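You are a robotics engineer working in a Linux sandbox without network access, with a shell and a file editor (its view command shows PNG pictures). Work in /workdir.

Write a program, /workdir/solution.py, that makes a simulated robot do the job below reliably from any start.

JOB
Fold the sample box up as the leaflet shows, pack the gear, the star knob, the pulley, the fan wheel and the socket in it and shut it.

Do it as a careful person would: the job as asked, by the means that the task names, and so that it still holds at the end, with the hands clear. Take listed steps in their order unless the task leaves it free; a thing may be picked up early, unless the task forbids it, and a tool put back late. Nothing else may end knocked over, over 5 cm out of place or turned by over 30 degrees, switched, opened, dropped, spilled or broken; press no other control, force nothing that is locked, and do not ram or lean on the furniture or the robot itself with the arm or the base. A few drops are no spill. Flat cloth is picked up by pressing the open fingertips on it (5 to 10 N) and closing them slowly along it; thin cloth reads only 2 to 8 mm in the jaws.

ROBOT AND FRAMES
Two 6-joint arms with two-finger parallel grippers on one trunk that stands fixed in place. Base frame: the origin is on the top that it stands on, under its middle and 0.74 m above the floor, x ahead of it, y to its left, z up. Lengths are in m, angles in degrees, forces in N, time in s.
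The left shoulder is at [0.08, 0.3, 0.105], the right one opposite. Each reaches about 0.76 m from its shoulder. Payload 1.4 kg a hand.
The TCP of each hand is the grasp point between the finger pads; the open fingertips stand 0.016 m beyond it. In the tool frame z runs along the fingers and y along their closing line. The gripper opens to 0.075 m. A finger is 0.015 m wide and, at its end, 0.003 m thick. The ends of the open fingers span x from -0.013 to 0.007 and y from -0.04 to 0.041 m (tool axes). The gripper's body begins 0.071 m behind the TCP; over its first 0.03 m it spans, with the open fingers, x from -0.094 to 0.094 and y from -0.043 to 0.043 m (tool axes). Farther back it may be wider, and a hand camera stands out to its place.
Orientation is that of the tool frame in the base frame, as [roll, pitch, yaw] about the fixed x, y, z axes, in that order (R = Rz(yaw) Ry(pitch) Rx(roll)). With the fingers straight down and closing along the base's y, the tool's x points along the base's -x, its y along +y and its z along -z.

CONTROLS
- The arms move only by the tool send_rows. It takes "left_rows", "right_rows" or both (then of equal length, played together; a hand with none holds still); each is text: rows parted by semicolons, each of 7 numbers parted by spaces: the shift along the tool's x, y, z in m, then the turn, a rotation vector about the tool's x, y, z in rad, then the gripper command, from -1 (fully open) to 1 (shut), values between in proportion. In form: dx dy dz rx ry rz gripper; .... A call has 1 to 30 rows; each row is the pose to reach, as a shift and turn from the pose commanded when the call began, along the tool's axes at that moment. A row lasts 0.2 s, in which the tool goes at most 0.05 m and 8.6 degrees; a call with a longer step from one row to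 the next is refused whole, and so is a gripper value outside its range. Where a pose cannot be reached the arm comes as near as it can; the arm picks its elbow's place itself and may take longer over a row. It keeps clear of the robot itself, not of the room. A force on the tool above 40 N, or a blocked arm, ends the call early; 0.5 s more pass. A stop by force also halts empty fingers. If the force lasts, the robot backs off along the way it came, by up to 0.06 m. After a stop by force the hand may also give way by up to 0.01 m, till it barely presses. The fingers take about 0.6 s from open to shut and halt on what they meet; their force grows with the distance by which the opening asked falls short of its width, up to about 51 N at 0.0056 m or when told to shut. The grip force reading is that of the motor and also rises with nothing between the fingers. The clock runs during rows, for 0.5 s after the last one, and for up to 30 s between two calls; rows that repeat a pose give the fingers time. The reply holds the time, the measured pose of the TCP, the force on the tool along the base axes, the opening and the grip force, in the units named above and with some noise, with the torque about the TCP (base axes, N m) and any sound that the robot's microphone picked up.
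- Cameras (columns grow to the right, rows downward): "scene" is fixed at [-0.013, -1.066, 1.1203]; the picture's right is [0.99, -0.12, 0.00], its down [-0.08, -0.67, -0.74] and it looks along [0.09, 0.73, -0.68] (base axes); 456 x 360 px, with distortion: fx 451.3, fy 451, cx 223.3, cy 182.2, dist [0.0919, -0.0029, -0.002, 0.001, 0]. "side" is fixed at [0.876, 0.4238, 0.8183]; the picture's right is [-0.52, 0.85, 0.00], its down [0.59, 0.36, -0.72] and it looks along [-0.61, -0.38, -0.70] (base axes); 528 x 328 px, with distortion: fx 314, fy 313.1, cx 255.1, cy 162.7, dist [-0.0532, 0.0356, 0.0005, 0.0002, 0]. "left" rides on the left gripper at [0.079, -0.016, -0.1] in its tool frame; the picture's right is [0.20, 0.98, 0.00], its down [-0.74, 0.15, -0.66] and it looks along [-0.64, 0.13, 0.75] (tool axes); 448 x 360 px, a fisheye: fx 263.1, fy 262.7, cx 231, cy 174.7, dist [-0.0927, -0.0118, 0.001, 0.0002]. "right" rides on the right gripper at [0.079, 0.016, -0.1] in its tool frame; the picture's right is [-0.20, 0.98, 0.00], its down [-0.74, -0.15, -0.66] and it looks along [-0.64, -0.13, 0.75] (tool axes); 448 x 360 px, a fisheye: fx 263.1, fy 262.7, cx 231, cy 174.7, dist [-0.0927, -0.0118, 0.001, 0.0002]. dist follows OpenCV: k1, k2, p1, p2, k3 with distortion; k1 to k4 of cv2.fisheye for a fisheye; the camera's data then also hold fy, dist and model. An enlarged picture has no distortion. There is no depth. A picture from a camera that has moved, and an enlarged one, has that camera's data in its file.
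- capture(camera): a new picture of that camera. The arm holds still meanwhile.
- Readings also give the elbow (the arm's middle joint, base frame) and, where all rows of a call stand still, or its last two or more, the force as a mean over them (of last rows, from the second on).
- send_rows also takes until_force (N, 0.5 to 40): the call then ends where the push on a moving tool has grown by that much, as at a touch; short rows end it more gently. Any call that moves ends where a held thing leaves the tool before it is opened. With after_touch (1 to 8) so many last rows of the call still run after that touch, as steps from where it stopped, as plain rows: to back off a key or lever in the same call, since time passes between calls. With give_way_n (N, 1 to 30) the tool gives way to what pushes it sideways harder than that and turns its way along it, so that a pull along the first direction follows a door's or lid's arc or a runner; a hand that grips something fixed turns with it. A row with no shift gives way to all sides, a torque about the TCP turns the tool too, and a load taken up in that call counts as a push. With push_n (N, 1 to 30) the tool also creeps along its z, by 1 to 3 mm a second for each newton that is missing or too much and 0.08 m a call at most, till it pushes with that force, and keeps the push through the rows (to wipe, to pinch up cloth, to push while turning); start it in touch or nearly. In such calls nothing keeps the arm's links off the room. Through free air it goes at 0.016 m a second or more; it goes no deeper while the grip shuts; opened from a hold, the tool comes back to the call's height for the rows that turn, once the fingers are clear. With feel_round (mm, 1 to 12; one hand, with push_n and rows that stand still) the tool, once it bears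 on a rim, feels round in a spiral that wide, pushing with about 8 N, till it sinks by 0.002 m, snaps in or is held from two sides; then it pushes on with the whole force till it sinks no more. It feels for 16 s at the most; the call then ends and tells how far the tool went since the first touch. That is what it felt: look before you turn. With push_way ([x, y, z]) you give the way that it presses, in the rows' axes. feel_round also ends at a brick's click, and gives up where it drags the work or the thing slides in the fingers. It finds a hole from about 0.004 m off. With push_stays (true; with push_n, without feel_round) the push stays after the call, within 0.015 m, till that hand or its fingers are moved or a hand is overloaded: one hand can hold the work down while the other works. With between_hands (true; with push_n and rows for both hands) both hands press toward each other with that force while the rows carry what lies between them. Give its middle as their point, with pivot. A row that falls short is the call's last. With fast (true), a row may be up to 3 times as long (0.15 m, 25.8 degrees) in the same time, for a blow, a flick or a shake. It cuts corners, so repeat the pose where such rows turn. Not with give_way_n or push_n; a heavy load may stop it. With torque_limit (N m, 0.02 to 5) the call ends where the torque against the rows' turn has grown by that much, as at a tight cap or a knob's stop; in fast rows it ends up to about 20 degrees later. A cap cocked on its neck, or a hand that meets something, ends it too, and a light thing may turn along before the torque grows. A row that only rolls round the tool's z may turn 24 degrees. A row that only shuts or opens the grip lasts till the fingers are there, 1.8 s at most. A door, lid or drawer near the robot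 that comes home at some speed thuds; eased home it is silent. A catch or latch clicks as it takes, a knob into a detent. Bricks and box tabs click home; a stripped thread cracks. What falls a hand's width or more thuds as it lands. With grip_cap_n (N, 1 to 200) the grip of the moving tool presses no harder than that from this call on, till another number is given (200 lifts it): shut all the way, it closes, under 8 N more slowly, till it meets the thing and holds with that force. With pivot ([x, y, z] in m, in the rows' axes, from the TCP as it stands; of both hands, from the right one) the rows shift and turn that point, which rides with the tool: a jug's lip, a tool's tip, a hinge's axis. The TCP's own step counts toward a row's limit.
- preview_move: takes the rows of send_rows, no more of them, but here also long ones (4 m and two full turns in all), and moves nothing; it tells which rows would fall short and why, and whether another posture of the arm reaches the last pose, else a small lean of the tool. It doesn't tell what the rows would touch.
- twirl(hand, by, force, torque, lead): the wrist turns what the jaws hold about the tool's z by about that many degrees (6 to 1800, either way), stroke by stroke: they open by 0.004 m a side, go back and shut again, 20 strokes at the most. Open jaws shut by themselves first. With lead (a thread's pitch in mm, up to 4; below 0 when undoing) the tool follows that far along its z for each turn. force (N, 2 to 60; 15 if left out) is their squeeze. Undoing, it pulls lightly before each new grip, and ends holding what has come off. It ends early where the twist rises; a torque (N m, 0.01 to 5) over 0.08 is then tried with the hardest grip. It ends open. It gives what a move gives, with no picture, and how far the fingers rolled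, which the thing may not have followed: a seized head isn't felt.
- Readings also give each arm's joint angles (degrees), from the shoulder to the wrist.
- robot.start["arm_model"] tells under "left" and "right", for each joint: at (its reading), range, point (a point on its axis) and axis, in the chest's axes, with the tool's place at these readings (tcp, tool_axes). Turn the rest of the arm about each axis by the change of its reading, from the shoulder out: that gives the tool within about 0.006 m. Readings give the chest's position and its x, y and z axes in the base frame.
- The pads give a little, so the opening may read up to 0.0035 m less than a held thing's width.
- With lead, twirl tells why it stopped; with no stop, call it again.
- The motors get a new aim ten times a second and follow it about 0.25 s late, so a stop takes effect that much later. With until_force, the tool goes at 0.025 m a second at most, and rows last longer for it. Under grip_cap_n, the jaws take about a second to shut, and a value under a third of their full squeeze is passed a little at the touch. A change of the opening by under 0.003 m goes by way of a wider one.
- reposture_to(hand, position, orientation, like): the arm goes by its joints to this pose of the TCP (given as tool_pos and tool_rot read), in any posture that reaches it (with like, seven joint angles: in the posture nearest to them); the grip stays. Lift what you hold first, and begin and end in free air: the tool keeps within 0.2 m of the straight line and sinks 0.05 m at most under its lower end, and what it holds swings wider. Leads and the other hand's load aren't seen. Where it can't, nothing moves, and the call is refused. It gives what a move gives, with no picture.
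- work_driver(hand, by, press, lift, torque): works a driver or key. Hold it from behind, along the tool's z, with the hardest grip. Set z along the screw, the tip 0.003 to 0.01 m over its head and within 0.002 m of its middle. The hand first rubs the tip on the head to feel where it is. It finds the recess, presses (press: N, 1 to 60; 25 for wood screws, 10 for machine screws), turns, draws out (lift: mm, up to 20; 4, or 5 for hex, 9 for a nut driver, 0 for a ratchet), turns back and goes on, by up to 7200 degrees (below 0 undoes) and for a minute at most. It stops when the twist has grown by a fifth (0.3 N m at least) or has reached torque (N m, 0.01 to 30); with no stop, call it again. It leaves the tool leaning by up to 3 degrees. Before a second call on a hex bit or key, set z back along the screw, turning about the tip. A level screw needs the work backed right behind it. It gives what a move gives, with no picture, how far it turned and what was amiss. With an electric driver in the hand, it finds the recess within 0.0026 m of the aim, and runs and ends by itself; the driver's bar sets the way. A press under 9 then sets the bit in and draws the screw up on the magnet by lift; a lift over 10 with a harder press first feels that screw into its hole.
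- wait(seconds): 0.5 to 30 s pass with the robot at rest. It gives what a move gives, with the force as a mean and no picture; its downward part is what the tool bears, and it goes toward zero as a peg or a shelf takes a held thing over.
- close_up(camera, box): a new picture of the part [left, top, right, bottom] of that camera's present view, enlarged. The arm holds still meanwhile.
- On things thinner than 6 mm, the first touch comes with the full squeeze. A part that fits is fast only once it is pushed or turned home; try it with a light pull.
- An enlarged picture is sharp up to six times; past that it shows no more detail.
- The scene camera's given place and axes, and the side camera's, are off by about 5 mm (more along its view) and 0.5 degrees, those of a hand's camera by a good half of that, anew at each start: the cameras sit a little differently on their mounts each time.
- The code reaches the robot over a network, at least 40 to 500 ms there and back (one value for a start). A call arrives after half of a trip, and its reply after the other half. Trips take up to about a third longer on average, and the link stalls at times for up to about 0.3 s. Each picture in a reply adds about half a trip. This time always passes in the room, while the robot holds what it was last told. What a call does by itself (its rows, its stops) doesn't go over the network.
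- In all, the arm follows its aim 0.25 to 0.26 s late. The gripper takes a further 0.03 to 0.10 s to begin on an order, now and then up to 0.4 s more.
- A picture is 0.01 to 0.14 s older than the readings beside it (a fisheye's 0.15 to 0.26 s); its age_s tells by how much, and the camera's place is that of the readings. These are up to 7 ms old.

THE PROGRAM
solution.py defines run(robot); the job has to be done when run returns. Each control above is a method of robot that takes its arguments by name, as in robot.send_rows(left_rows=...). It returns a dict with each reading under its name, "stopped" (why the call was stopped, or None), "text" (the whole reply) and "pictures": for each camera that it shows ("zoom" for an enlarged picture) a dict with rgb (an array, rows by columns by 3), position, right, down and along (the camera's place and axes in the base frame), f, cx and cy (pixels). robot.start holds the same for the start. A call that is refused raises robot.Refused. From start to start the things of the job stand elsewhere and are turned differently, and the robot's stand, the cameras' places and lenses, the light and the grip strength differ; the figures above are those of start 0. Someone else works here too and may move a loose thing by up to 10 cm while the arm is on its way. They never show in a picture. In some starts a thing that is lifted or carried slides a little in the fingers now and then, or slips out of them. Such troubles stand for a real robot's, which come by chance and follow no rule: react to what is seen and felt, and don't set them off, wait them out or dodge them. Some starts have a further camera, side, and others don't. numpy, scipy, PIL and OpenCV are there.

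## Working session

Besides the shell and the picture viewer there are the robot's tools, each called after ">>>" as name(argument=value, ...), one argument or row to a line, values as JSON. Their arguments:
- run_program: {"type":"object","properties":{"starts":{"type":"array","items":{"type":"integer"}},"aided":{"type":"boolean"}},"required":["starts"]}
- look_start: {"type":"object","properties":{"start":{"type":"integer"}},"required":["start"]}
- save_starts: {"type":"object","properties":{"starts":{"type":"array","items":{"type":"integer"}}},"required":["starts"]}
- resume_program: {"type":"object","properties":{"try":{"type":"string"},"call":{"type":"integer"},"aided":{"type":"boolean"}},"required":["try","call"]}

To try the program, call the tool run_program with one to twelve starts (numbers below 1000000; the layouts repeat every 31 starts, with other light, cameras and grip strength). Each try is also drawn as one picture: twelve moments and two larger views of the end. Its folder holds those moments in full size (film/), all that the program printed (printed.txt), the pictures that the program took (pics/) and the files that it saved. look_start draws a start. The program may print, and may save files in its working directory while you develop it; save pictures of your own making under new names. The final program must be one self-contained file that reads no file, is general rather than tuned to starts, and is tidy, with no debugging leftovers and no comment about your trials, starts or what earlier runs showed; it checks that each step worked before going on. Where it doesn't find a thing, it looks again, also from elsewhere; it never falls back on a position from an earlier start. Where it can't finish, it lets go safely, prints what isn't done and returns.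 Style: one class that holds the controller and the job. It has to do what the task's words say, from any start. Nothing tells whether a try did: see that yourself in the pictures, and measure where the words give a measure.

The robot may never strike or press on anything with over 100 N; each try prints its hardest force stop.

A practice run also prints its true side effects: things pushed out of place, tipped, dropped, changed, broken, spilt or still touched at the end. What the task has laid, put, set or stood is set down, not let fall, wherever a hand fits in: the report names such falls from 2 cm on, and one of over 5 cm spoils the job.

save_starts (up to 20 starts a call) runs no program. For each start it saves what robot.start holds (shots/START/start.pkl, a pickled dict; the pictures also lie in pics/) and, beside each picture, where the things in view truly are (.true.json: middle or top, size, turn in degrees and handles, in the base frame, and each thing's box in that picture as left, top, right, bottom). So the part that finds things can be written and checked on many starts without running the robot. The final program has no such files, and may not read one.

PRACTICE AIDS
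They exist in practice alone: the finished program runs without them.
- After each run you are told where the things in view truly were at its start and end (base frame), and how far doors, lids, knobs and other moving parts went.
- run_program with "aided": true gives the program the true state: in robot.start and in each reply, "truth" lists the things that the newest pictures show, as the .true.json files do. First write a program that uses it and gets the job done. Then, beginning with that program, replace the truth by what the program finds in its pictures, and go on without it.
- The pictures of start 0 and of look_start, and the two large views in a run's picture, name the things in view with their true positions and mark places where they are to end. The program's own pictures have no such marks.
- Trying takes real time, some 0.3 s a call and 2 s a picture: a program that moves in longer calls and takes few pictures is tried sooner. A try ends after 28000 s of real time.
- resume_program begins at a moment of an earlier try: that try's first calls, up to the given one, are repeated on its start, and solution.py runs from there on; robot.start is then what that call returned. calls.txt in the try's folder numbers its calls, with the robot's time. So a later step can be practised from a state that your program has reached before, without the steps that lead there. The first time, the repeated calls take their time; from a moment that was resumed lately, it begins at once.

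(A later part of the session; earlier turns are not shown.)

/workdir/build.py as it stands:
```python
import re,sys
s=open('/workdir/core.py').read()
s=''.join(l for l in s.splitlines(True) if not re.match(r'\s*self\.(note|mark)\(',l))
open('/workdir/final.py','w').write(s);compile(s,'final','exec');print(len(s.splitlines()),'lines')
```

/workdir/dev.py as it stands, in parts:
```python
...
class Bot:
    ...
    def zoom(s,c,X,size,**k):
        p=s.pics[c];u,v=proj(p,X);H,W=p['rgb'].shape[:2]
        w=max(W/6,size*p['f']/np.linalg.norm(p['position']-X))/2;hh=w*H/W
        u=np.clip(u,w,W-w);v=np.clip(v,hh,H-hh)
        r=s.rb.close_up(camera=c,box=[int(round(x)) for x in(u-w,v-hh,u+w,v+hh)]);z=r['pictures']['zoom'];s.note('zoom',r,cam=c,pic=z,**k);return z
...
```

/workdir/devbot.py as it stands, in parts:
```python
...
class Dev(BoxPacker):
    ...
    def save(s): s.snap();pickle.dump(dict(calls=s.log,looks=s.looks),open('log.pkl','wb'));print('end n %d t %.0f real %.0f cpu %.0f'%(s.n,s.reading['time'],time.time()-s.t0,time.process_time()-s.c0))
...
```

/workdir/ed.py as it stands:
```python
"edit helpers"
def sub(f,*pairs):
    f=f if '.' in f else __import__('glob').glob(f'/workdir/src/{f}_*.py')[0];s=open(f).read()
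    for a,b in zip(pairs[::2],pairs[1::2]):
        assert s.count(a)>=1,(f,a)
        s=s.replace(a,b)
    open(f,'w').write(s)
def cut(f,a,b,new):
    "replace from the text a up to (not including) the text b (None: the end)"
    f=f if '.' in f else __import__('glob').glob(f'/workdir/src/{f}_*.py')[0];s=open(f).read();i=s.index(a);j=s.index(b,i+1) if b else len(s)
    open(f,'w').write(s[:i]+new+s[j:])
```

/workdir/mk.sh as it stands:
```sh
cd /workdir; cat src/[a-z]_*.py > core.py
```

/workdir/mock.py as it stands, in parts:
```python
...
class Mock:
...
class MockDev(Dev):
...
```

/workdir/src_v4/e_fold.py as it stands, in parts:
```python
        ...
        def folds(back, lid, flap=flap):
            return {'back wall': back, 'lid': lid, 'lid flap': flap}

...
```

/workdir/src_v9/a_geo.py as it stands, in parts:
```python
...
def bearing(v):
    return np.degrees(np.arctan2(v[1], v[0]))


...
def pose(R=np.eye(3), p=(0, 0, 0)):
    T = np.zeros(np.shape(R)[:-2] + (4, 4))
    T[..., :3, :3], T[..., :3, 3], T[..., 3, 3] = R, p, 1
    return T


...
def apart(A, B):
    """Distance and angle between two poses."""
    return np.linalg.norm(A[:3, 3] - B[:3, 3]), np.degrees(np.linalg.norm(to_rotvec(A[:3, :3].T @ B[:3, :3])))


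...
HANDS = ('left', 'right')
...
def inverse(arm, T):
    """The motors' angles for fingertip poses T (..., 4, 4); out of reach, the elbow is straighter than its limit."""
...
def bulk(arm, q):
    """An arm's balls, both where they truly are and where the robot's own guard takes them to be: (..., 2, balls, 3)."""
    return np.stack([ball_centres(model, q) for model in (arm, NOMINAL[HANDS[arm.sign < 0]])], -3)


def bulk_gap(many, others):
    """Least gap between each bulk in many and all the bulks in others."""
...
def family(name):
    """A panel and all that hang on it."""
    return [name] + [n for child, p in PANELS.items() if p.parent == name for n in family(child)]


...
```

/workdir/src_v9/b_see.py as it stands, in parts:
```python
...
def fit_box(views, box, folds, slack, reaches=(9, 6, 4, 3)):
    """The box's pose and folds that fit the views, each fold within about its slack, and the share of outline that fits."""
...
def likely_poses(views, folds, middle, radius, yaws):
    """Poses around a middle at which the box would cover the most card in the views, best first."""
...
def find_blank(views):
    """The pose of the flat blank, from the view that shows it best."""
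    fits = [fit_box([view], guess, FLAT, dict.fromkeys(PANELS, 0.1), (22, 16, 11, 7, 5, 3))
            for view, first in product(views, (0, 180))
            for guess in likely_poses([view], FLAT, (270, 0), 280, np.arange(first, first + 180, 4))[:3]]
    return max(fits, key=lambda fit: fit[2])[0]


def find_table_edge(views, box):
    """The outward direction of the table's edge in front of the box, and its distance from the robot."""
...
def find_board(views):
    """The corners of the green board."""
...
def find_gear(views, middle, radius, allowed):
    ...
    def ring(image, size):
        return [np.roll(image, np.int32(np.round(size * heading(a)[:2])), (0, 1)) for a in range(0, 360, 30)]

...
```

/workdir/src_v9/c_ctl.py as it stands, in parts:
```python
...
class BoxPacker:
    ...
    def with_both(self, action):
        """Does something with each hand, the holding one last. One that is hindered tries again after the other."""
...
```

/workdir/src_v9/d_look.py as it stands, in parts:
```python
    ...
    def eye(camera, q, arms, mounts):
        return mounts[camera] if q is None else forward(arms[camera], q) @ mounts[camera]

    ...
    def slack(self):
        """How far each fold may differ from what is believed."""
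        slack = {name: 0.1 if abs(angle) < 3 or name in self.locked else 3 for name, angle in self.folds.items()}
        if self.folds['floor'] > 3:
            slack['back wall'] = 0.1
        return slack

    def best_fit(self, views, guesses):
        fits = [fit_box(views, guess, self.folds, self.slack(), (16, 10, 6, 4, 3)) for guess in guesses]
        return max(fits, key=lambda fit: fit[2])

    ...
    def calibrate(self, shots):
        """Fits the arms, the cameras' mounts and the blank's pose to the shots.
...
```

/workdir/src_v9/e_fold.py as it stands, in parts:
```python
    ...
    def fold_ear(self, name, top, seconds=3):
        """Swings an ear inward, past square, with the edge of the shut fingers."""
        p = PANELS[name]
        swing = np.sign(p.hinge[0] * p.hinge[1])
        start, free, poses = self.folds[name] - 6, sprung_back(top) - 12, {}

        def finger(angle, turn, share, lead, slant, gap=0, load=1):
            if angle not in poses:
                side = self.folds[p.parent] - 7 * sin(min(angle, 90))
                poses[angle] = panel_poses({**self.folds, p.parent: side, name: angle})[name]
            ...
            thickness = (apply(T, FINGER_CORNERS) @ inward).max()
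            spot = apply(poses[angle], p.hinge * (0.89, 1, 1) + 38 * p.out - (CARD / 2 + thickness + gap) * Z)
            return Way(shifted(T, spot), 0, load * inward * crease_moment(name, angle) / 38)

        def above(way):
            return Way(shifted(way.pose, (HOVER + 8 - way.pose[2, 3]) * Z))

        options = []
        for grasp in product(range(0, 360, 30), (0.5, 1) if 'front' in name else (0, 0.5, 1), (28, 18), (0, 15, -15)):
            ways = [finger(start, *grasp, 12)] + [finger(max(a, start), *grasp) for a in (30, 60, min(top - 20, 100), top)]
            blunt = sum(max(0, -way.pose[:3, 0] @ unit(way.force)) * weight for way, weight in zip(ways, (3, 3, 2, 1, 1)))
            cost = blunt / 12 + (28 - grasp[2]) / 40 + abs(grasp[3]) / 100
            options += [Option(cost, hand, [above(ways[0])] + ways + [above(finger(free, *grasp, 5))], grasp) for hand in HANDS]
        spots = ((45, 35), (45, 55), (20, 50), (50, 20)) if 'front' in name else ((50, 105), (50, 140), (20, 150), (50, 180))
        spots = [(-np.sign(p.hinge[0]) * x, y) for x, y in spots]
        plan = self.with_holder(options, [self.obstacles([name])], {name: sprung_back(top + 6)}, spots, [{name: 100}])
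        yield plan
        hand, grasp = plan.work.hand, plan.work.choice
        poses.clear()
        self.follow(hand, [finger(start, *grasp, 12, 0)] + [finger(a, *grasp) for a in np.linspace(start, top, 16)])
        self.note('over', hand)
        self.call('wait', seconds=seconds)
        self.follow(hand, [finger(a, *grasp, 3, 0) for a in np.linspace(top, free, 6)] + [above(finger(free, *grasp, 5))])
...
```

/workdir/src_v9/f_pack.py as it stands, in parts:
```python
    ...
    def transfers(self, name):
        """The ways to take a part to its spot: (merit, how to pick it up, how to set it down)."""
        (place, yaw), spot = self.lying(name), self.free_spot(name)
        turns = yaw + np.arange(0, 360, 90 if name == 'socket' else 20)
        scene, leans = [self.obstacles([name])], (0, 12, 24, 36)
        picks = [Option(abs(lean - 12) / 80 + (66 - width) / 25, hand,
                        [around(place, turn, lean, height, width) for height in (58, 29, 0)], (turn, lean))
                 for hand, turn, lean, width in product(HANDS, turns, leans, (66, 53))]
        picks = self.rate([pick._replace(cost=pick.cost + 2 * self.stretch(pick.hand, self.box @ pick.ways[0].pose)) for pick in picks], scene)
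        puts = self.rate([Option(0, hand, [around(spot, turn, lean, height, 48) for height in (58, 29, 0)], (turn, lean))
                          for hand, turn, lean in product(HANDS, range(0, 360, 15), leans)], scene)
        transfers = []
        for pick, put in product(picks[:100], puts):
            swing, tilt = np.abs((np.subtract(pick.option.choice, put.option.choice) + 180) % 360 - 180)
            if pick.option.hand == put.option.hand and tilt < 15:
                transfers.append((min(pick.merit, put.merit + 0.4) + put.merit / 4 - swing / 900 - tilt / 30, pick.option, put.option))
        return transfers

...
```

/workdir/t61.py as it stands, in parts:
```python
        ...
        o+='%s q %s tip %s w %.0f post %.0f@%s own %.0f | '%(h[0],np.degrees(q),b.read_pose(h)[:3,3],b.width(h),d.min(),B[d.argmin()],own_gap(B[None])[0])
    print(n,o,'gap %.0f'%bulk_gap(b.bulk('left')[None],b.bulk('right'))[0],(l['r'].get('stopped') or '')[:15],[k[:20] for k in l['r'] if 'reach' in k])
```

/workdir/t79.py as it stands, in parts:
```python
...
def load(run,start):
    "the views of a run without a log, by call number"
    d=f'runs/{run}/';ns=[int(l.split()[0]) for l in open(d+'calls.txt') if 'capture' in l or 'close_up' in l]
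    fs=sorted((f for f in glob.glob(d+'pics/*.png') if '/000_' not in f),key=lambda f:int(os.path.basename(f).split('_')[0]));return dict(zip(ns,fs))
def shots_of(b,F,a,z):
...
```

View /tmp/inside.png

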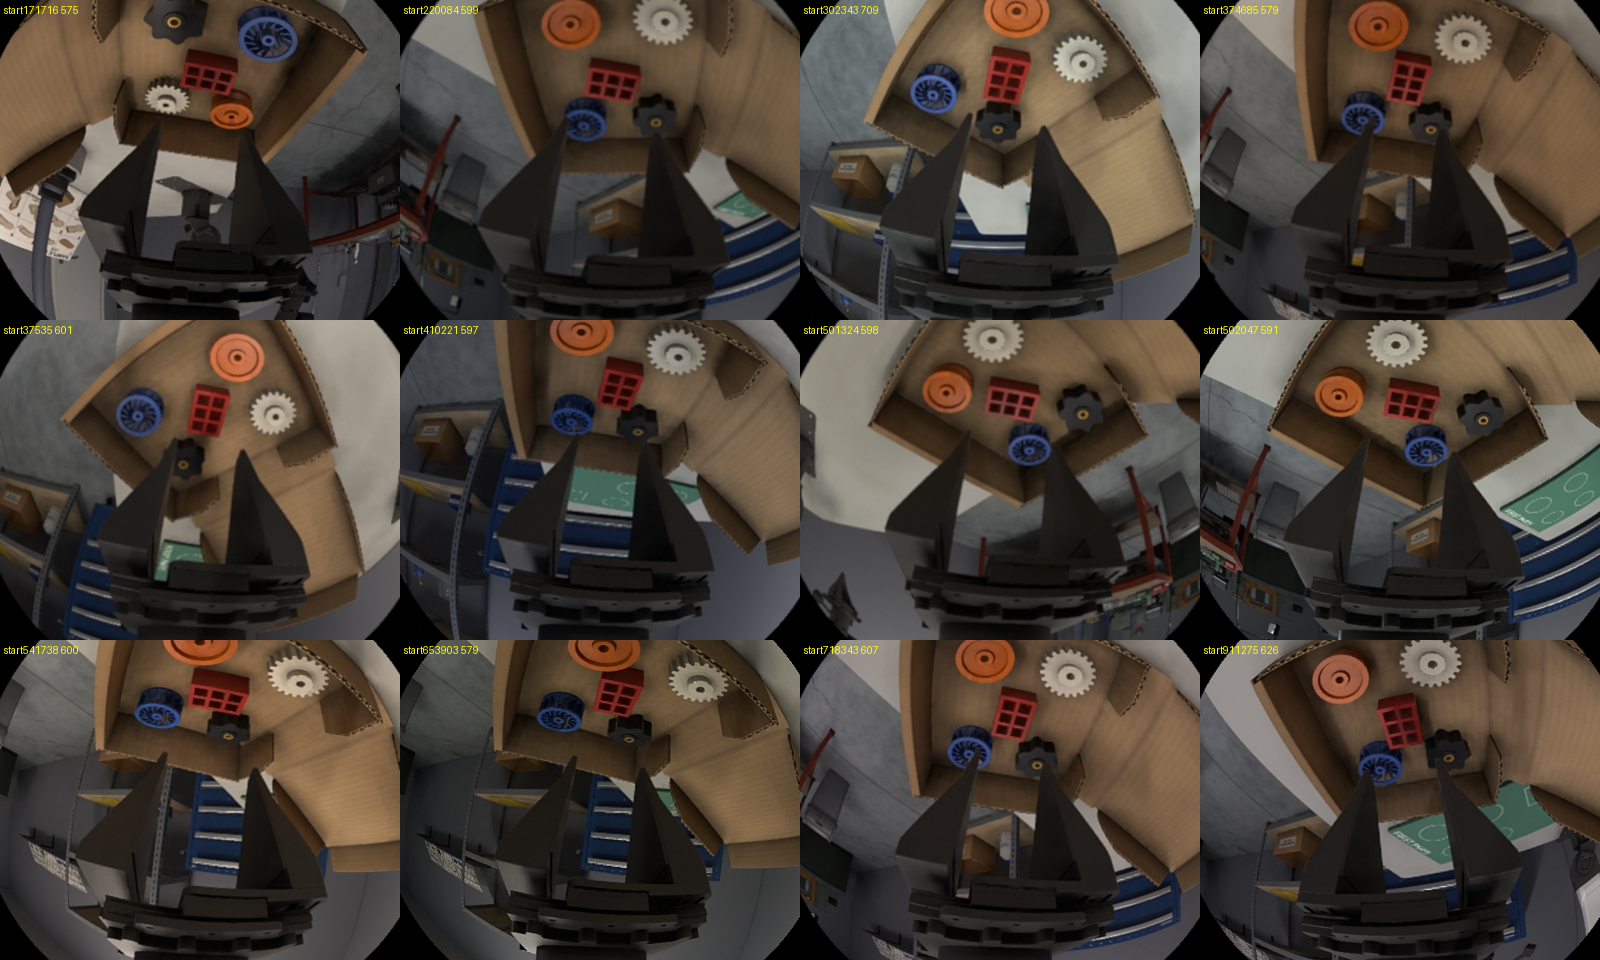

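View /tmp/shut.png

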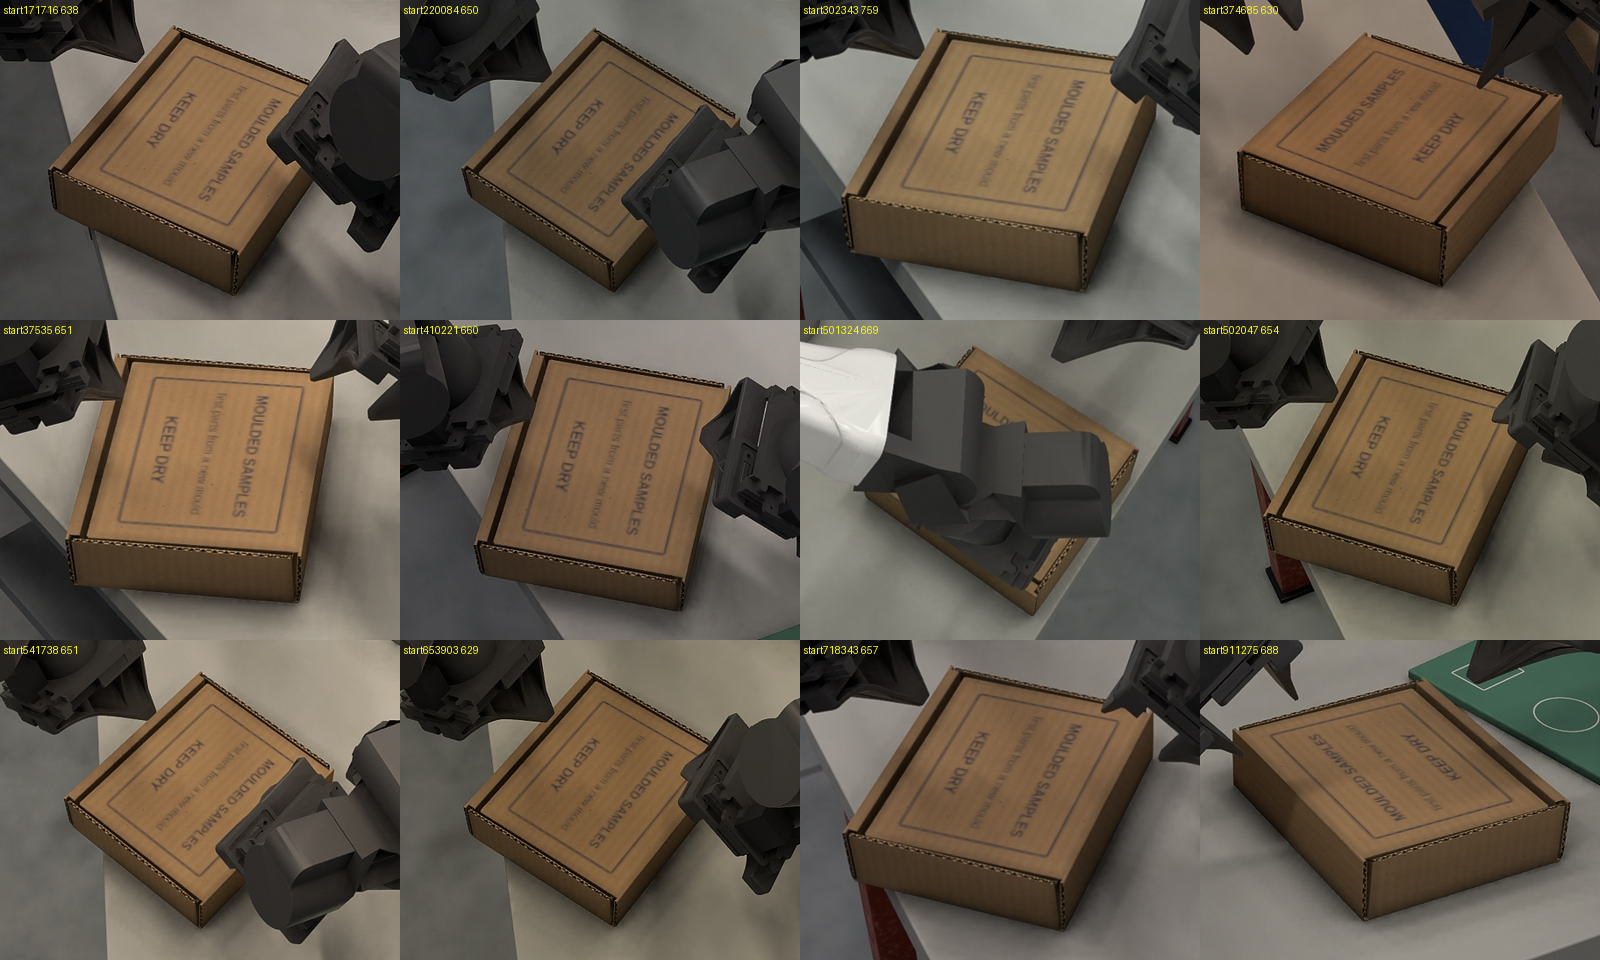

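```bash
cd /workdir && python3 - <<'E'
from PIL import Image
import glob
a=sorted(glob.glob('runs/065_start501324/film/*'))[-1]
P=sorted(glob.glob('runs/065_start302343/pics/*zoom.png'),key=lambda p:int(p.split('/')[-1].split('_')[0]))
print(a,Image.open(a).size,len(P));Image.open(a).save('/tmp/end.png')
E
cat > t83.py <<'E'
import sys
d,a,z=sys.argv[1],int(sys.argv[2]),int(sys.argv[3])
L=[l.split() for l in open(d+'/calls.txt')]
s='';last=float(L[a-1][1])
for l in L[a:z]:
    t=float(l[1]);k={'send_rows':'r','close_up':'z','capture':'c','wait':'W'}[l[3]]
    s+=(f' {l[0]}:' if int(l[0])%10==0 else '')+(f' r{t-last:.1f}' if k=='r' else ' '+k);last=t
print(d,s)
E
python3 t83.py runs/065_start302343 40 300; grep -c "no posture" runs/06[1235]*/printed.txt | grep -v ":0"; grep -h "no posture\|out of reach" runs/06[1235]*/printed.txt | sort | uniq -c
```

```text
runs/065_start501324/film/11_988s.png (640, 400) 196
runs/065_start302343  c z c r6.1 c z z r3.1 z 50: z c r1.8 r0.8 r2.3 r1.7 r2.2 r2.7 r1.3 r2.3 60: r1.7 r2.5 r3.3 r2.1 z z c r3.4 r3.7 z 70: z c r3.6 r2.8 z z c r1.5 r3.1 r1.7 80: r1.0 r1.1 r1.0 r1.9 W r2.8 z z c r3.6 90: r3.7 r1.2 z z c r1.8 r2.8 r3.1 r1.2 r1.5 100: z z c r2.2 z z c r1.7 r0.9 r2.3 110: r1.7 r1.7 r2.7 r1.2 r2.3 r1.6 r2.5 r3.3 r2.0 z 120: z c r2.7 z z c r3.6 r5.9 z z 130: c r1.6 r3.1 r1.6 r1.7 W r2.9 z z c 140: r11.5 r3.0 r5.7 z z c r1.8 r2.8 r2.5 r1.3 150: r1.4 z z c r4.0 r11.6 z z c r1.8 160: r2.7 r1.5 r1.2 r1.5 z z c r4.0 r9.8 z 170: z c r1.8 r2.8 r2.7 r1.3 r1.4 z z c 180: r6.8 r13.4 z z c r1.8 r2.8 r2.3 r1.3 r1.4 190: z z c r7.0 r11.0 z z c r1.8 r2.6 200: r2.7 r1.3 r1.4 z z c r2.7 z z c 210: r3.6 r2.9 W z z c r4.4 r1.3 r3.0 r2.5 220: z z c c c c c c z z 230: c c r3.3 r6.5 r7.9 z z c r1.8 r2.7 240: r2.2 r1.3 r1.5 z z c r2.9 z z c 250: r3.6 r3.3 W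 z z c r5.0 W r3.9 z 260: z c r2.9 W z z c r6.9 r0.8 W 270: r4.8 z z c r4.2 r7.0 r0.8 r4.5 z z 280: c r3.6 r2.9 z z c r5.0 W r3.8 z 290: z c r3.7 r1.7 z z c c r3.6 r3.3 300: z
runs/062_start217403/printed.txt:1
runs/063_start868052/printed.txt:1
runs/065_start220084/printed.txt:1
runs/065_start302343/printed.txt:4
      7 Trying again to fold the right front ear: no posture was found for the arms.
      1 Trying again to fold the right front ear: the left arm was stopped: out of reach.
      1 Trying again to lift the left lid wing: the left arm was stopped: out of reach.
```

View /tmp/end.png

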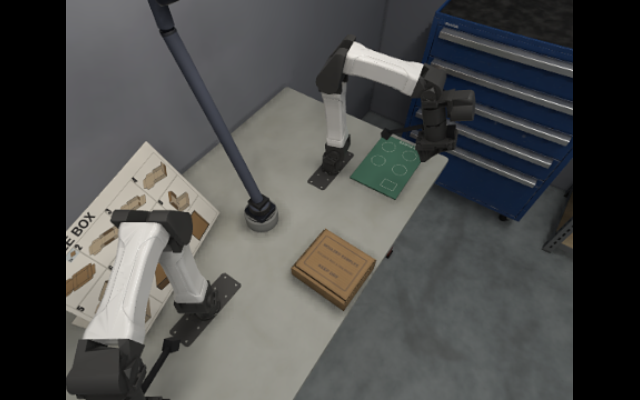

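View /workdir/runs/065_start302343/film.png

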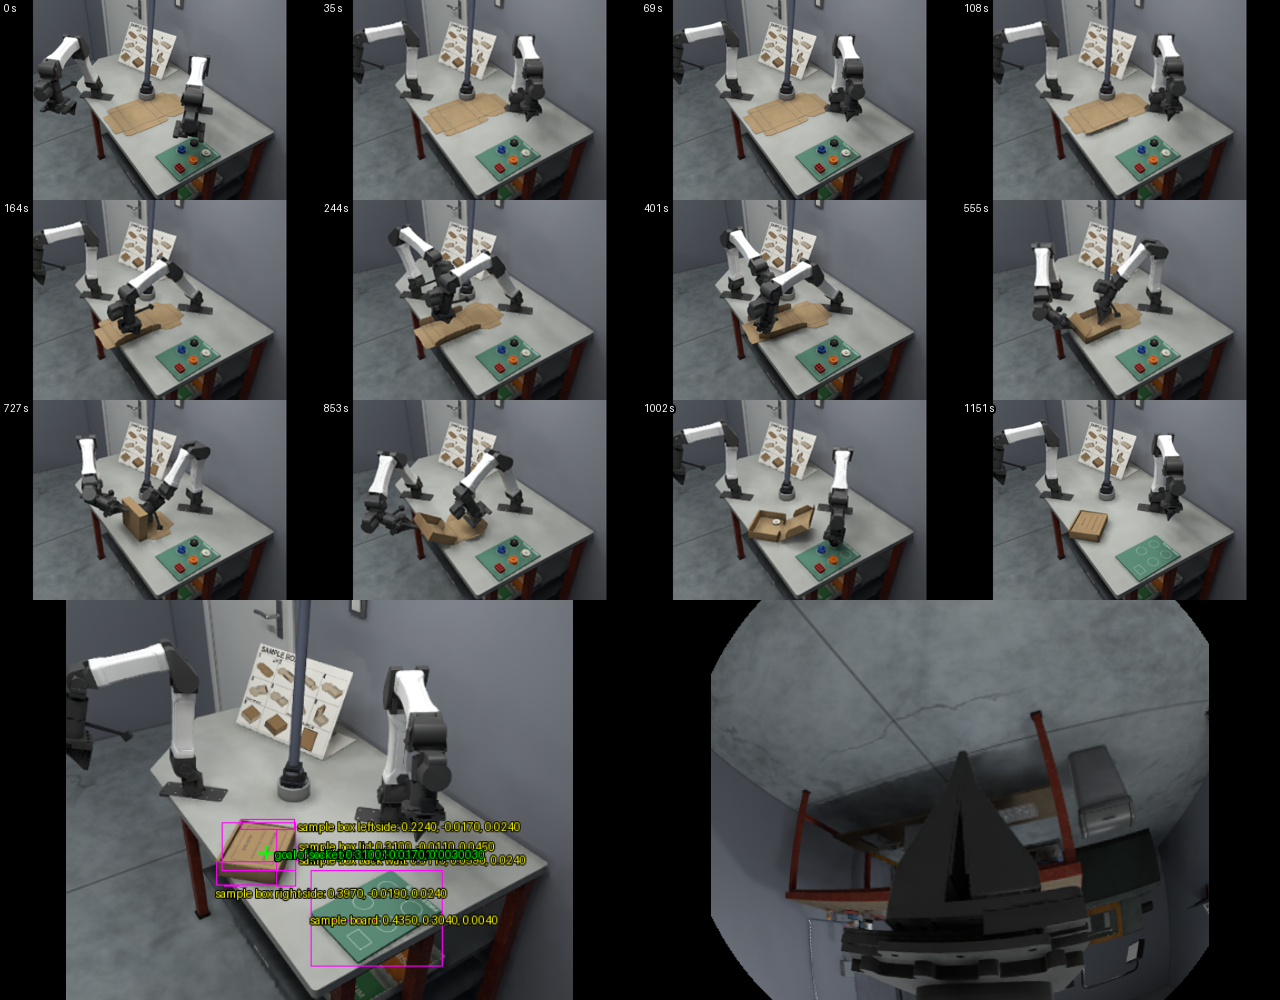

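```bash
cd /workdir && cat > t85.py <<'E'
from t79 import *
run,st=sys.argv[1],int(sys.argv[2])
F=load(run,st);m=Mock(st);b=MockDev(m);b.with_both(b.park);b.note=lambda t,*a:print(t) if t.startswith('station') else None
b.box=find_blank([v for _,_,v in shots_of(b,F,3,4)]);S=shots_of(b,F,5,43);print([s[0][0] for s in S]);b.calibrate(S)
V=[v._replace(pose=b.eye(c,q,b.arms,b.mounts)) for c,q,v in S];b.outward,b.edge=find_table_edge(V,b.box);print(b.outward,b.edge,[(np.degrees(a.offsets),a.foot[:3,3]) for a in b.arms.values()])
b.board=find_board(V)
pickle.dump((b.arms,b.mounts,b.outward,b.edge,b.board,b.box),open('/tmp/cal.pkl','wb'))
for n in ('left side','right side'): b.folds.update({**dict.fromkeys(family(n),-6.),n:88.})
for a in (137,151,164,177,190,203,244):
    views=[v for _,_,v in shots_of(b,F,a,a+2)]
    for v in views: pass
    b.box=b.best_fit(views,likely_poses(views,b.folds,np.array([300.,-60,0]),140,45+np.arange(-60,61,4)))[0]
    for _ in range(3): b.box,b.folds,share=fit_box(views,b.box,b.folds,b.slack())
    try: p=next(b.fold_ear('right front ear',135));r=(p.merit,p.work.hand,p.work.choice,p.hold.choice)
    except Trouble as t: r=t
    print(a,b.box[:2,3],'%.0f'%bearing(b.box[:,0]),'%.2f'%share,{k:round(v) for k,v in b.folds.items() if v},r)
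    pickle.dump((b.box,b.folds),open(f'/tmp/st{a}.pkl','wb'))
E
ls shots | grep -x 302343
```

```text
(no output)
```

>>> save_starts(
  starts=[302343],
)

```text
shots/302343: start.pkl, pics/000_scene.true.json, pics/000_right.true.json, pics/000_left.true.json, pics/000_side.true.json
```

```bash
cd /workdir && timeout 500 python3 t85.py 065_start302343 302343 2>&1 | tail -20
```

```text
['l', 'l', 'l', 'l', 'l', 'l', 'l', 'l', 'r', 'r', 'r', 'r', 'r', 'r', 'r', 'r', 's', 's', 's', 's']
[0.7 -0.7 0.0] 330.1149343767849 [(array([-0.0, 0.3, 1.0, 3.2, -0.3, 0.8]), array([79, 301, -1.7])), (array([-0.4, 0.3, 0.4, -3.6, -3.0, -0.2]), array([50, -307, 0.2]))]
137 [299 -15.0] 45 0.74 {'floor': 0, 'front wall': 0, 'wall top': 0, 'inner wall': 0, 'back wall': 0, 'lid': 0, 'lid flap': 0, 'left side': 86, 'left front ear': -6, 'left back ear': -6, 'left lid wing': 0, 'right side': 87, 'right front ear': -10, 'right back ear': -8, 'right lid wing': 0} no posture was found for the arms
151 [242 -81] 45 0.80 {'floor': 0, 'front wall': 0, 'wall top': 0, 'inner wall': 0, 'back wall': 0, 'lid': 0, 'lid flap': 0, 'left side': 85, 'left front ear': -5, 'left back ear': -6, 'left lid wing': 0, 'right side': 84, 'right front ear': -9, 'right back ear': -8, 'right lid wing': 0} no posture was found for the arms
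164 [243 -79] 45 0.81 {'floor': 0, 'front wall': 0, 'wall top': 0, 'inner wall': 0, 'back wall': 0, 'lid': 0, 'lid flap': 0, 'left side': 85, 'left front ear': -5, 'left back ear': -6, 'left lid wing': 0, 'right side': 84, 'right front ear': -8, 'right back ear': -8, 'right lid wing': 0} no posture was found for the arms
177 [304 -15.2] 45 0.79 {'floor': 0, 'front wall': 0, 'wall top': 0, 'inner wall': 0, 'back wall': 0, 'lid': 0, 'lid flap': 0, 'left side': 86, 'left front ear': -4, 'left back ear': -7, 'left lid wing': 0, 'right side': 84, 'right front ear': -10, 'right back ear': -9, 'right lid wing': 0} no posture was found for the arms
190 [264 -57] 45 0.77 {'floor': 0, 'front wall': 0, 'wall top': 0, 'inner wall': 0, 'back wall': 0, 'lid': 0, 'lid flap': 0, 'left side': 86, 'left front ear': -5, 'left back ear': -6, 'left lid wing': 0, 'right side': 84, 'right front ear': -10, 'right back ear': -8, 'right lid wing': 0} no posture was found for the arms
203 [325 6.0] 45 0.80 {'floor': 0, 'front wall': 0, 'wall top': 0, 'inner wall': 0, 'back wall': 0, 'lid': 0, 'lid flap': 0, 'left side': 86, 'left front ear': -4, 'left back ear': -6, 'left lid wing': 0, 'right side': 84, 'right front ear': -11, 'right back ear': -8, 'right lid wing': 0} no posture was found for the arms
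244 [306 -16.8] 46 0.70 {'floor': 0, 'front wall': 0, 'wall top': 0, 'inner wall': 0, 'back wall': 0, 'lid': 0, 'lid flap': 0, 'left side': 86, 'left front ear': -5, 'left back ear': -5, 'left lid wing': 0, 'right side': 85, 'right front ear': -9, 'right back ear': -10, 'right lid wing': 0} (np.float64(0.24154976760850144), 'left', (180, 0.5, 28, -15), (180, 15, 95))
```

```bash
cd /workdir && cat > t86.py <<'E'
from mock import *
m=Mock(302343);b=MockDev(m);b.with_both(b.park);b.note=lambda t,*a:print(t) if t.startswith('station') else None
b.arms,b.mounts,b.outward,b.edge,b.board,_=pickle.load(open('/tmp/cal.pkl','rb'))
old=b.paired
def paired(work,partners,result):
    for h in HANDS:
        w=[r for r in work if r.option.hand==h];p=[r for r in partners if r.option.hand!=h][:150]
        g=[bulk_gap(np.array([x.bulk for x in p]),r.bulk).min(1).max() for r in w] if p else []
        print('   ',h,'workers',len(w),'holders',len(p),'best gaps',np.round(sorted(g)[::-1][:4]),'of first 60:',np.round(max([gg for gg,r in zip(g,w) if any(r is x for x in work[:60])],default=-99)),[(r.option.choice,round(float(r.merit),2)) for r in w[:3]])
    return old(work,partners,result)
b.paired=paired
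for a in (137,151,177,190,203,244):
    b.box,b.folds=pickle.load(open(f'/tmp/st{a}.pkl','rb'));print(a,b.box[:2,3],b.folds['right side'],b.folds['right front ear'])
    try: p=next(b.fold_ear('right front ear',135));print('  ok',p.merit)
    except Trouble as t: print('  ',t)
E
timeout 500 python3 t86.py 2>&1 | tail -40
```

```text
137 [299 -15.0] 87.19182155321236 -10.043609273101131
    left workers 13 holders 150 best gaps [4.0 4.0 1.0 -2.0] of first 60: 4.0 [((180, 0.5, 28, -15), 0.85), ((150, 0.5, 28, -15), 0.71), ((180, 1, 28, -15), 0.71)]
    right workers 0 holders 150 best gaps [] of first 60: -99 []
   no posture was found for the arms
151 [242 -81] 84.01899993887177 -8.72654134067778
    left workers 20 holders 150 best gaps [10.0 10.0 2.0 1.0] of first 60: 10.0 [((120, 1, 28, -15), 0.85), ((150, 0.5, 28, -15), 0.85), ((180, 0.5, 28, -15), 0.85)]
    right workers 0 holders 144 best gaps [] of first 60: -99 []
   no posture was found for the arms
177 [304 -15.2] 84.46360856284103 -10.234215170278086
    left workers 11 holders 150 best gaps [2.0 2.0 1.0 -0.0] of first 60: 2.0 [((180, 0.5, 28, -15), 0.85), ((180, 1, 28, -15), 0.76), ((150, 0.5, 18, -15), 0.6)]
    right workers 0 holders 150 best gaps [] of first 60: -99 []
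   no posture was found for the arms
190 [264 -57] 84.4697989237927 -10.156475494551689
    left workers 18 holders 150 best gaps [7.0 7.0 3.0 1.0] of first 60: 7.0 [((120, 1, 28, -15), 0.85), ((150, 0.5, 28, -15), 0.85), ((180, 0.5, 28, -15), 0.85)]
    right workers 0 holders 147 best gaps [] of first 60: -99 []
   no posture was found for the arms
203 [325 6.0] 84.29539709300471 -10.960088399742027
    left workers 7 holders 150 best gaps [7.0 5.0 -3.0 -3.0] of first 60: 7.0 [((180, 0.5, 28, -15), 0.85), ((180, 0.5, 18, -15), 0.6), ((210, 0.5, 28, -15), 0.52)]
    right workers 0 holders 150 best gaps [] of first 60: -99 []
   no posture was found for the arms
244 [306 -16.8] 84.91589575916841 -9.409259926709725
    left workers 9 holders 150 best gaps [10.0 8.0 1.0 -0.0] of first 60: 10.0 [((180, 0.5, 28, -15), 0.85), ((180, 0.5, 18, -15), 0.6), ((180, 1, 28, -15), 0.54)]
    right workers 0 holders 150 best gaps [] of first 60: -99 []
  ok 0.24154976760850144
```

```bash
cd /workdir && cat > t87.py <<'E'
from mock import *
m=Mock(302343);b=MockDev(m);b.with_both(b.park);b.note=lambda t,*a:None
b.arms,b.mounts,b.outward,b.edge,b.board,_=pickle.load(open('/tmp/cal.pkl','rb'))
old=b.paired
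def paired(work,partners,result):
    w=[r for r in work if r.option.hand=='left'];p=[r for r in partners if r.option.hand!='left']
    G=np.array([bulk_gap(np.array([x.bulk for x in p]),r.bulk).min(1) for r in w]).max(0)
    print('   holders',len(p),[(int(i),p[i].option.choice,p[i].option.ways[1].pose[:2,3].round().tolist(),round(float(p[i].merit),2),round(float(G[i]))) for i in np.argsort(-G)[:4]])
    return old(work,partners,result)
b.paired=paired
oh=b.with_holder
for kw in ({},dict(leans=(15,30,42)),dict(leans=(15,30,42),towards=(180,135,225,90,270,45,315))):
  print(kw);b.with_holder=partial(oh,**kw)
  for a in (137,151,203):
    b.box,b.folds=pickle.load(open(f'/tmp/st{a}.pkl','rb'))
    try: p=next(b.fold_ear('right front ear',135));print('  ok',p.merit,p.work.choice,p.hold.choice)
    except Trouble as t: print('  ',t)
E
timeout 500 python3 t87.py 2>&1 | tail -40
```

```text
{}
   holders 161 [(155, (180, 15, 95), [-45.0, 35.0], -0.13, 9), (154, (90, 30, 50), [-45.0, 55.0], -0.08, 9), (159, (225, 30, 95), [-45.0, 35.0], -0.18, 4), (118, (90, 15, 95), [-45.0, 55.0], 0.51, 4)]
   no posture was found for the arms
   holders 156 [(115, (135, 15, 50), [-45.0, 55.0], 0.58, 10), (119, (90, 15, 50), [-45.0, 55.0], 0.51, 9), (137, (135, 30, -50), [-45.0, 55.0], 0.16, 3), (145, (90, 30, 50), [-20.0, 50.0], 0.08, 2)]
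   no posture was found for the arms
   holders 162 [(154, (225, 30, 95), [-45.0, 55.0], -0.16, 12), (138, (225, 30, 95), [-45.0, 35.0], -0.02, 7), (156, (90, 30, 95), [-45.0, 55.0], -0.2, 7), (134, (180, 15, 95), [-45.0, 55.0], 0.04, 5)]
   no posture was found for the arms
{'leans': (15, 30, 42)}
   holders 177 [(167, (180, 15, 95), [-45.0, 35.0], -0.13, 9), (164, (90, 30, 50), [-45.0, 55.0], -0.08, 9), (148, (135, 42, 0), [-20.0, 50.0], 0.1, 6), (173, (90, 42, -95), [-45.0, 55.0], -0.18, 4)]
   no posture was found for the arms
   holders 172 [(117, (135, 15, 50), [-45.0, 55.0], 0.58, 10), (121, (90, 15, 50), [-45.0, 55.0], 0.51, 9), (145, (135, 30, -50), [-45.0, 55.0], 0.16, 3), (154, (90, 30, 50), [-20.0, 50.0], 0.08, 2)]
   no posture was found for the arms
   holders 170 [(162, (225, 30, 95), [-45.0, 55.0], -0.16, 12), (143, (225, 30, 95), [-45.0, 35.0], -0.02, 7), (164, (90, 30, 95), [-45.0, 55.0], -0.2, 7), (138, (180, 15, 95), [-45.0, 55.0], 0.04, 5)]
   no posture was found for the arms
{'leans': (15, 30, 42), 'towards': (180, 135, 225, 90, 270, 45, 315)}
   holders 178 [(167, (180, 15, 95), [-45.0, 35.0], -0.13, 9), (164, (90, 30, 50), [-45.0, 55.0], -0.08, 9), (148, (135, 42, 0), [-20.0, 50.0], 0.1, 6), (173, (90, 42, -95), [-45.0, 55.0], -0.18, 4)]
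   no posture was found for the arms
   holders 210 [(117, (135, 15, 50), [-45.0, 55.0], 0.58, 10), (122, (90, 15, 50), [-45.0, 55.0], 0.51, 9), (179, (135, 30, -50), [-45.0, 55.0], 0.16, 3), (191, (90, 30, 50), [-20.0, 50.0], 0.08, 2)]
   no posture was found for the arms
   holders 170 [(162, (225, 30, 95), [-45.0, 55.0], -0.16, 12), (143, (225, 30, 95), [-45.0, 35.0], -0.02, 7), (164, (90, 30, 95), [-45.0, 55.0], -0.2, 7), (138, (180, 15, 95), [-45.0, 55.0], 0.04, 5)]
   no posture was found for the arms
```

```bash
cd /workdir && cat > t87.py <<'E'
from mock import *
import inspect,textwrap,core
m=Mock(302343);b=MockDev(m);b.with_both(b.park);b.note=lambda t,*a:None
b.arms,b.mounts,b.outward,b.edge,b.board,_=pickle.load(open('/tmp/cal.pkl','rb'))
src=textwrap.dedent(inspect.getsource(core.BoxPacker.fold_ear))
def variant(*pairs):
    s=src
    for x,y in zip(pairs[::2],pairs[1::2]): assert x in s;s=s.replace(x,y)
    ns=dict(vars(core));exec(s,ns);return ns['fold_ear']
V={'back68':variant('(20, 50), (50, 20))','(20, 50), (50, 20), (45, 68))'),
   'back95':variant('(20, 50), (50, 20))','(20, 50), (50, 20), (45, 95))'),
   'slant':variant('(0, 15, -15))','(0, 15, -15, 25, -25))'),
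   'turn':variant('range(0, 360, 30)','range(0, 360, 15)'),
   'back68+slant':variant('(0, 15, -15))','(0, 15, -15, 25, -25))','(20, 50), (50, 20))','(20, 50), (50, 20), (45, 68))')}
for k,f in V.items():
  print(k)
  for a in (137,151,177,190,203,244):
    b.box,b.folds=pickle.load(open(f'/tmp/st{a}.pkl','rb'))
    try:
        p=next(f(b,'right front ear',135));B=[bulk(b.arms[o.hand],inverse(b.arms[o.hand],b.box@np.array([w.pose for w in o.ways]))) for o in(p.hold,p.work)]
        print('  ok %.2f'%p.merit,p.work.choice,p.hold.choice,p.hold.ways[1].pose[:2,3],'gap %.0f'%bulk_gap(B[0][None],B[1]).min())
    except Trouble as t: print('  ',t)
E
timeout 500 python3 t87.py 2>&1 | tail -40
```

```text
back68
   no posture was found for the arms
   no posture was found for the arms
   no posture was found for the arms
   no posture was found for the arms
   no posture was found for the arms
   no posture was found for the arms
back95
  ok 0.70 (150, 0.5, 28, -15) (135, 15, 95) [-45 95] gap 23
  ok 0.57 (150, 0.5, 28, -15) (135, 30, -50) [-45 95] gap 20
  ok 0.51 (210, 0.5, 28, -15) (135, 30, 0) [-45 95] gap 23
   no posture was found for the arms
   no posture was found for the arms
  ok 0.48 (210, 0.5, 28, -15) (135, 30, 0) [-45 95] gap 22
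slant
   no posture was found for the arms
   no posture was found for the arms
   no posture was found for the arms
   no posture was found for the arms
   no posture was found for the arms
  ok 0.24 (180, 0.5, 28, -15) (180, 15, 95) [-45 35] gap 10
turn
   no posture was found for the arms
  ok 0.78 (165, 0.5, 28, -15) (135, 15, 50) [-45 55] gap 14
   no posture was found for the arms
   no posture was found for the arms
   no posture was found for the arms
  ok 0.24 (180, 0.5, 28, -15) (180, 15, 95) [-45 35] gap 10
back68+slant
   no posture was found for the arms
   no posture was found for the arms
   no posture was found for the arms
   no posture was found for the arms
   no posture was found for the arms
   no posture was found for the arms
```

```bash
cd /workdir && python3 - <<'E'
from ed import *
sub('e',"""        spots = ((45, 35), (45, 55), (20, 50), (50, 20)) if 'front' in name else ((50, 105), (50, 140), (20, 150), (50, 180))
""","""        if 'back' in name:
            spots = (50, 105), (50, 140), (20, 150), (50, 180)
        elif self.whim:
            spots = (45, 55), (45, 95), (45, 110)
        else:
            spots = (45, 35), (45, 55), (20, 50), (50, 20)
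""",
'''with the edge of the shut fingers."""''','''with the edge of the shut fingers. On a retry the hands keep farther apart."""''')
E
sh mk.sh; cat > t87.py <<'E'
from mock import *
m=Mock(302343);b=MockDev(m);b.with_both(b.park);b.note=lambda t,*a:None
b.arms,b.mounts,b.outward,b.edge,b.board,_=pickle.load(open('/tmp/cal.pkl','rb'))
for name in('right front ear','left front ear'):
 for b.whim in (0,.1,.3):
  print(name,b.whim)
  for a in (137,151,177,190,203,244):
    b.box,b.folds=pickle.load(open(f'/tmp/st{a}.pkl','rb'))
    if 'left' in name: b.folds['right front ear']=80.
    try:
        p=next(b.fold_ear(name,135));B=[bulk(b.arms[o.hand],inverse(b.arms[o.hand],b.box@np.array([w.pose for w in o.ways]))) for o in(p.hold,p.work)]
        print('  ok %.2f'%p.merit,p.work.hand,p.work.choice,p.hold.choice,p.hold.ways[1].pose[:2,3],'gap %.0f'%bulk_gap(B[0][None],B[1]).min())
    except Trouble as t: print('  ',t)
E
timeout 500 python3 t87.py 2>&1 | tail -44; grep -n "whim" src/*.py
```

```text
right front ear 0
   no posture was found for the arms
   no posture was found for the arms
   no posture was found for the arms
   no posture was found for the arms
   no posture was found for the arms
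  ok 0.24 left (180, 0.5, 28, -15) (180, 15, 95) [-45 35] gap 10
right front ear 0.1
  ok 0.67 left (150, 0.5, 18, -15) (135, 15, 95) [-45 95] gap 23
  ok 0.76 left (150, 0.5, 28, -15) (135, 30, -50) [-45 95] gap 20
  ok 0.66 left (150, 0.5, 28, -15) (135, 15, 95) [-45 95] gap 21
  ok 0.43 left (180, 0.5, 28, -15) (90, 15, 50) [-45 95] gap 22
  ok 0.58 left (210, 0.5, 28, -15) (135, 30, 50) [-45 110] gap 29
  ok 0.57 left (210, 0.5, 28, -15) (135, 30, 0) [-45 110] gap 25
right front ear 0.3
  ok 0.92 left (180, 0.5, 28, -15) (135, 30, 0) [-45 110] gap 18
  ok 0.80 left (150, 0.5, 28, -15) (135, 30, -50) [-45 95] gap 20
  ok 0.73 left (150, 0.5, 28, -15) (135, 15, 95) [-45 95] gap 21
  ok 0.48 left (180, 0.5, 28, -15) (180, 15, 50) [-45 110] gap 18
  ok 0.33 left (180, 0.5, 28, -15) (135, 30, 95) [-45 110] gap 41
  ok 0.72 left (210, 0.5, 28, -15) (135, 30, 0) [-45 95] gap 22
left front ear 0
  ok 1.00 right (60, 0.5, 28, 0) (135, 15, -95) [45 55] gap 34
  ok 0.97 right (90, 0.5, 28, 0) (180, 15, -95) [45 55] gap 36
  ok 1.00 right (60, 0.5, 28, 0) (135, 15, -95) [45 55] gap 34
  ok 1.00 right (60, 0.5, 28, 0) (180, 15, -95) [45 55] gap 43
  ok 0.97 right (60, 0.5, 28, 0) (180, 30, 0) [45 55] gap 40
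  ok 1.00 right (60, 0.5, 28, 0) (135, 15, -95) [45 55] gap 34
left front ear 0.1
  ok 0.89 right (90, 0.5, 28, 15) (0, 0, -95) [45 95] gap 54
  ok 0.92 right (60, 1, 28, 15) (180, 15, -95) [45 55] gap 39
  ok 1.01 right (60, 0.5, 28, 0) (135, 15, 0) [45 95] gap 41
  ok 1.10 right (60, 1, 28, 0) (180, 15, -95) [45 95] gap 44
  ok 1.04 right (60, 1, 28, 0) (225, 15, 95) [45 110] gap 42
  ok 1.01 right (60, 1, 28, 0) (180, 30, -95) [45 55] gap 37
left front ear 0.3
  ok 1.21 right (60, 0.5, 28, 0) (135, 15, -50) [45 95] gap 47
  ok 1.07 right (90, 1, 28, 15) (135, 15, -95) [45 110] gap 62
  ok 1.07 right (90, 1, 28, 15) (135, 15, -95) [45 95] gap 48
  ok 0.97 right (90, 0.5, 28, 15) (0, 0, -50) [45 110] gap 49
  ok 1.17 right (90, 1, 28, 0) (225, 30, 95) [45 95] gap 37
  ok 1.19 right (90, 0.5, 28, 0) (180, 15, -50) [45 110] gap 46
src/c_ctl.py:66:        self.whim = 0.0
src/c_ctl.py:296:            merit = score - [option.cost for option in own] + self.whim * self.dice.uniform(-1, 1, len(own))
src/d_look.py:60:                self.whim += 0.15
src/e_fold.py:123:        elif self.whim:
src/g_job.py:96:                self.whim = min(0.7, 0.1 * attempt)
```

```bash
cd /workdir && python3 build.py && python3 lint.py && diff final_v9.py final.py; cp final.py solution.py && cp final.py final_v10.py && rm -rf src_v10 && cp -r src src_v10 && python3 -c "import solution" && python3 - <<'E'
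import random,os
random.seed(10);S=[31*random.randrange(1000,32000)+l for l in (0,21,3,5,9,16,18,22,24,27)]
print(S,[s for s in S if any(d.endswith(f'start{s}') for d in os.listdir('runs'))])
E
```

```text
2013 lines
unused def run
unused def __init__
147 5 ['BoxPacker'] []
1428c1428
<         """Swings an ear inward, past square, with the edge of the shut fingers."""
---
>         """Swings an ear inward, past square, with the edge of the shut fingers. On a retry the hands keep farther apart."""
1453c1453,1458
<         spots = ((45, 35), (45, 55), (20, 50), (50, 20)) if 'front' in name else ((50, 105), (50, 140), (20, 150), (50, 180))
---
>         if 'back' in name:
>             spots = (50, 105), (50, 140), (20, 150), (50, 180)
>         elif self.whim:
>             spots = (45, 55), (45, 95), (45, 110)
>         else:
>             spots = (45, 35), (45, 55), (20, 50), (50, 20)
[611413, 64098, 466646, 521177, 618211, 46082, 240361, 500889, 857174, 530065] []
```

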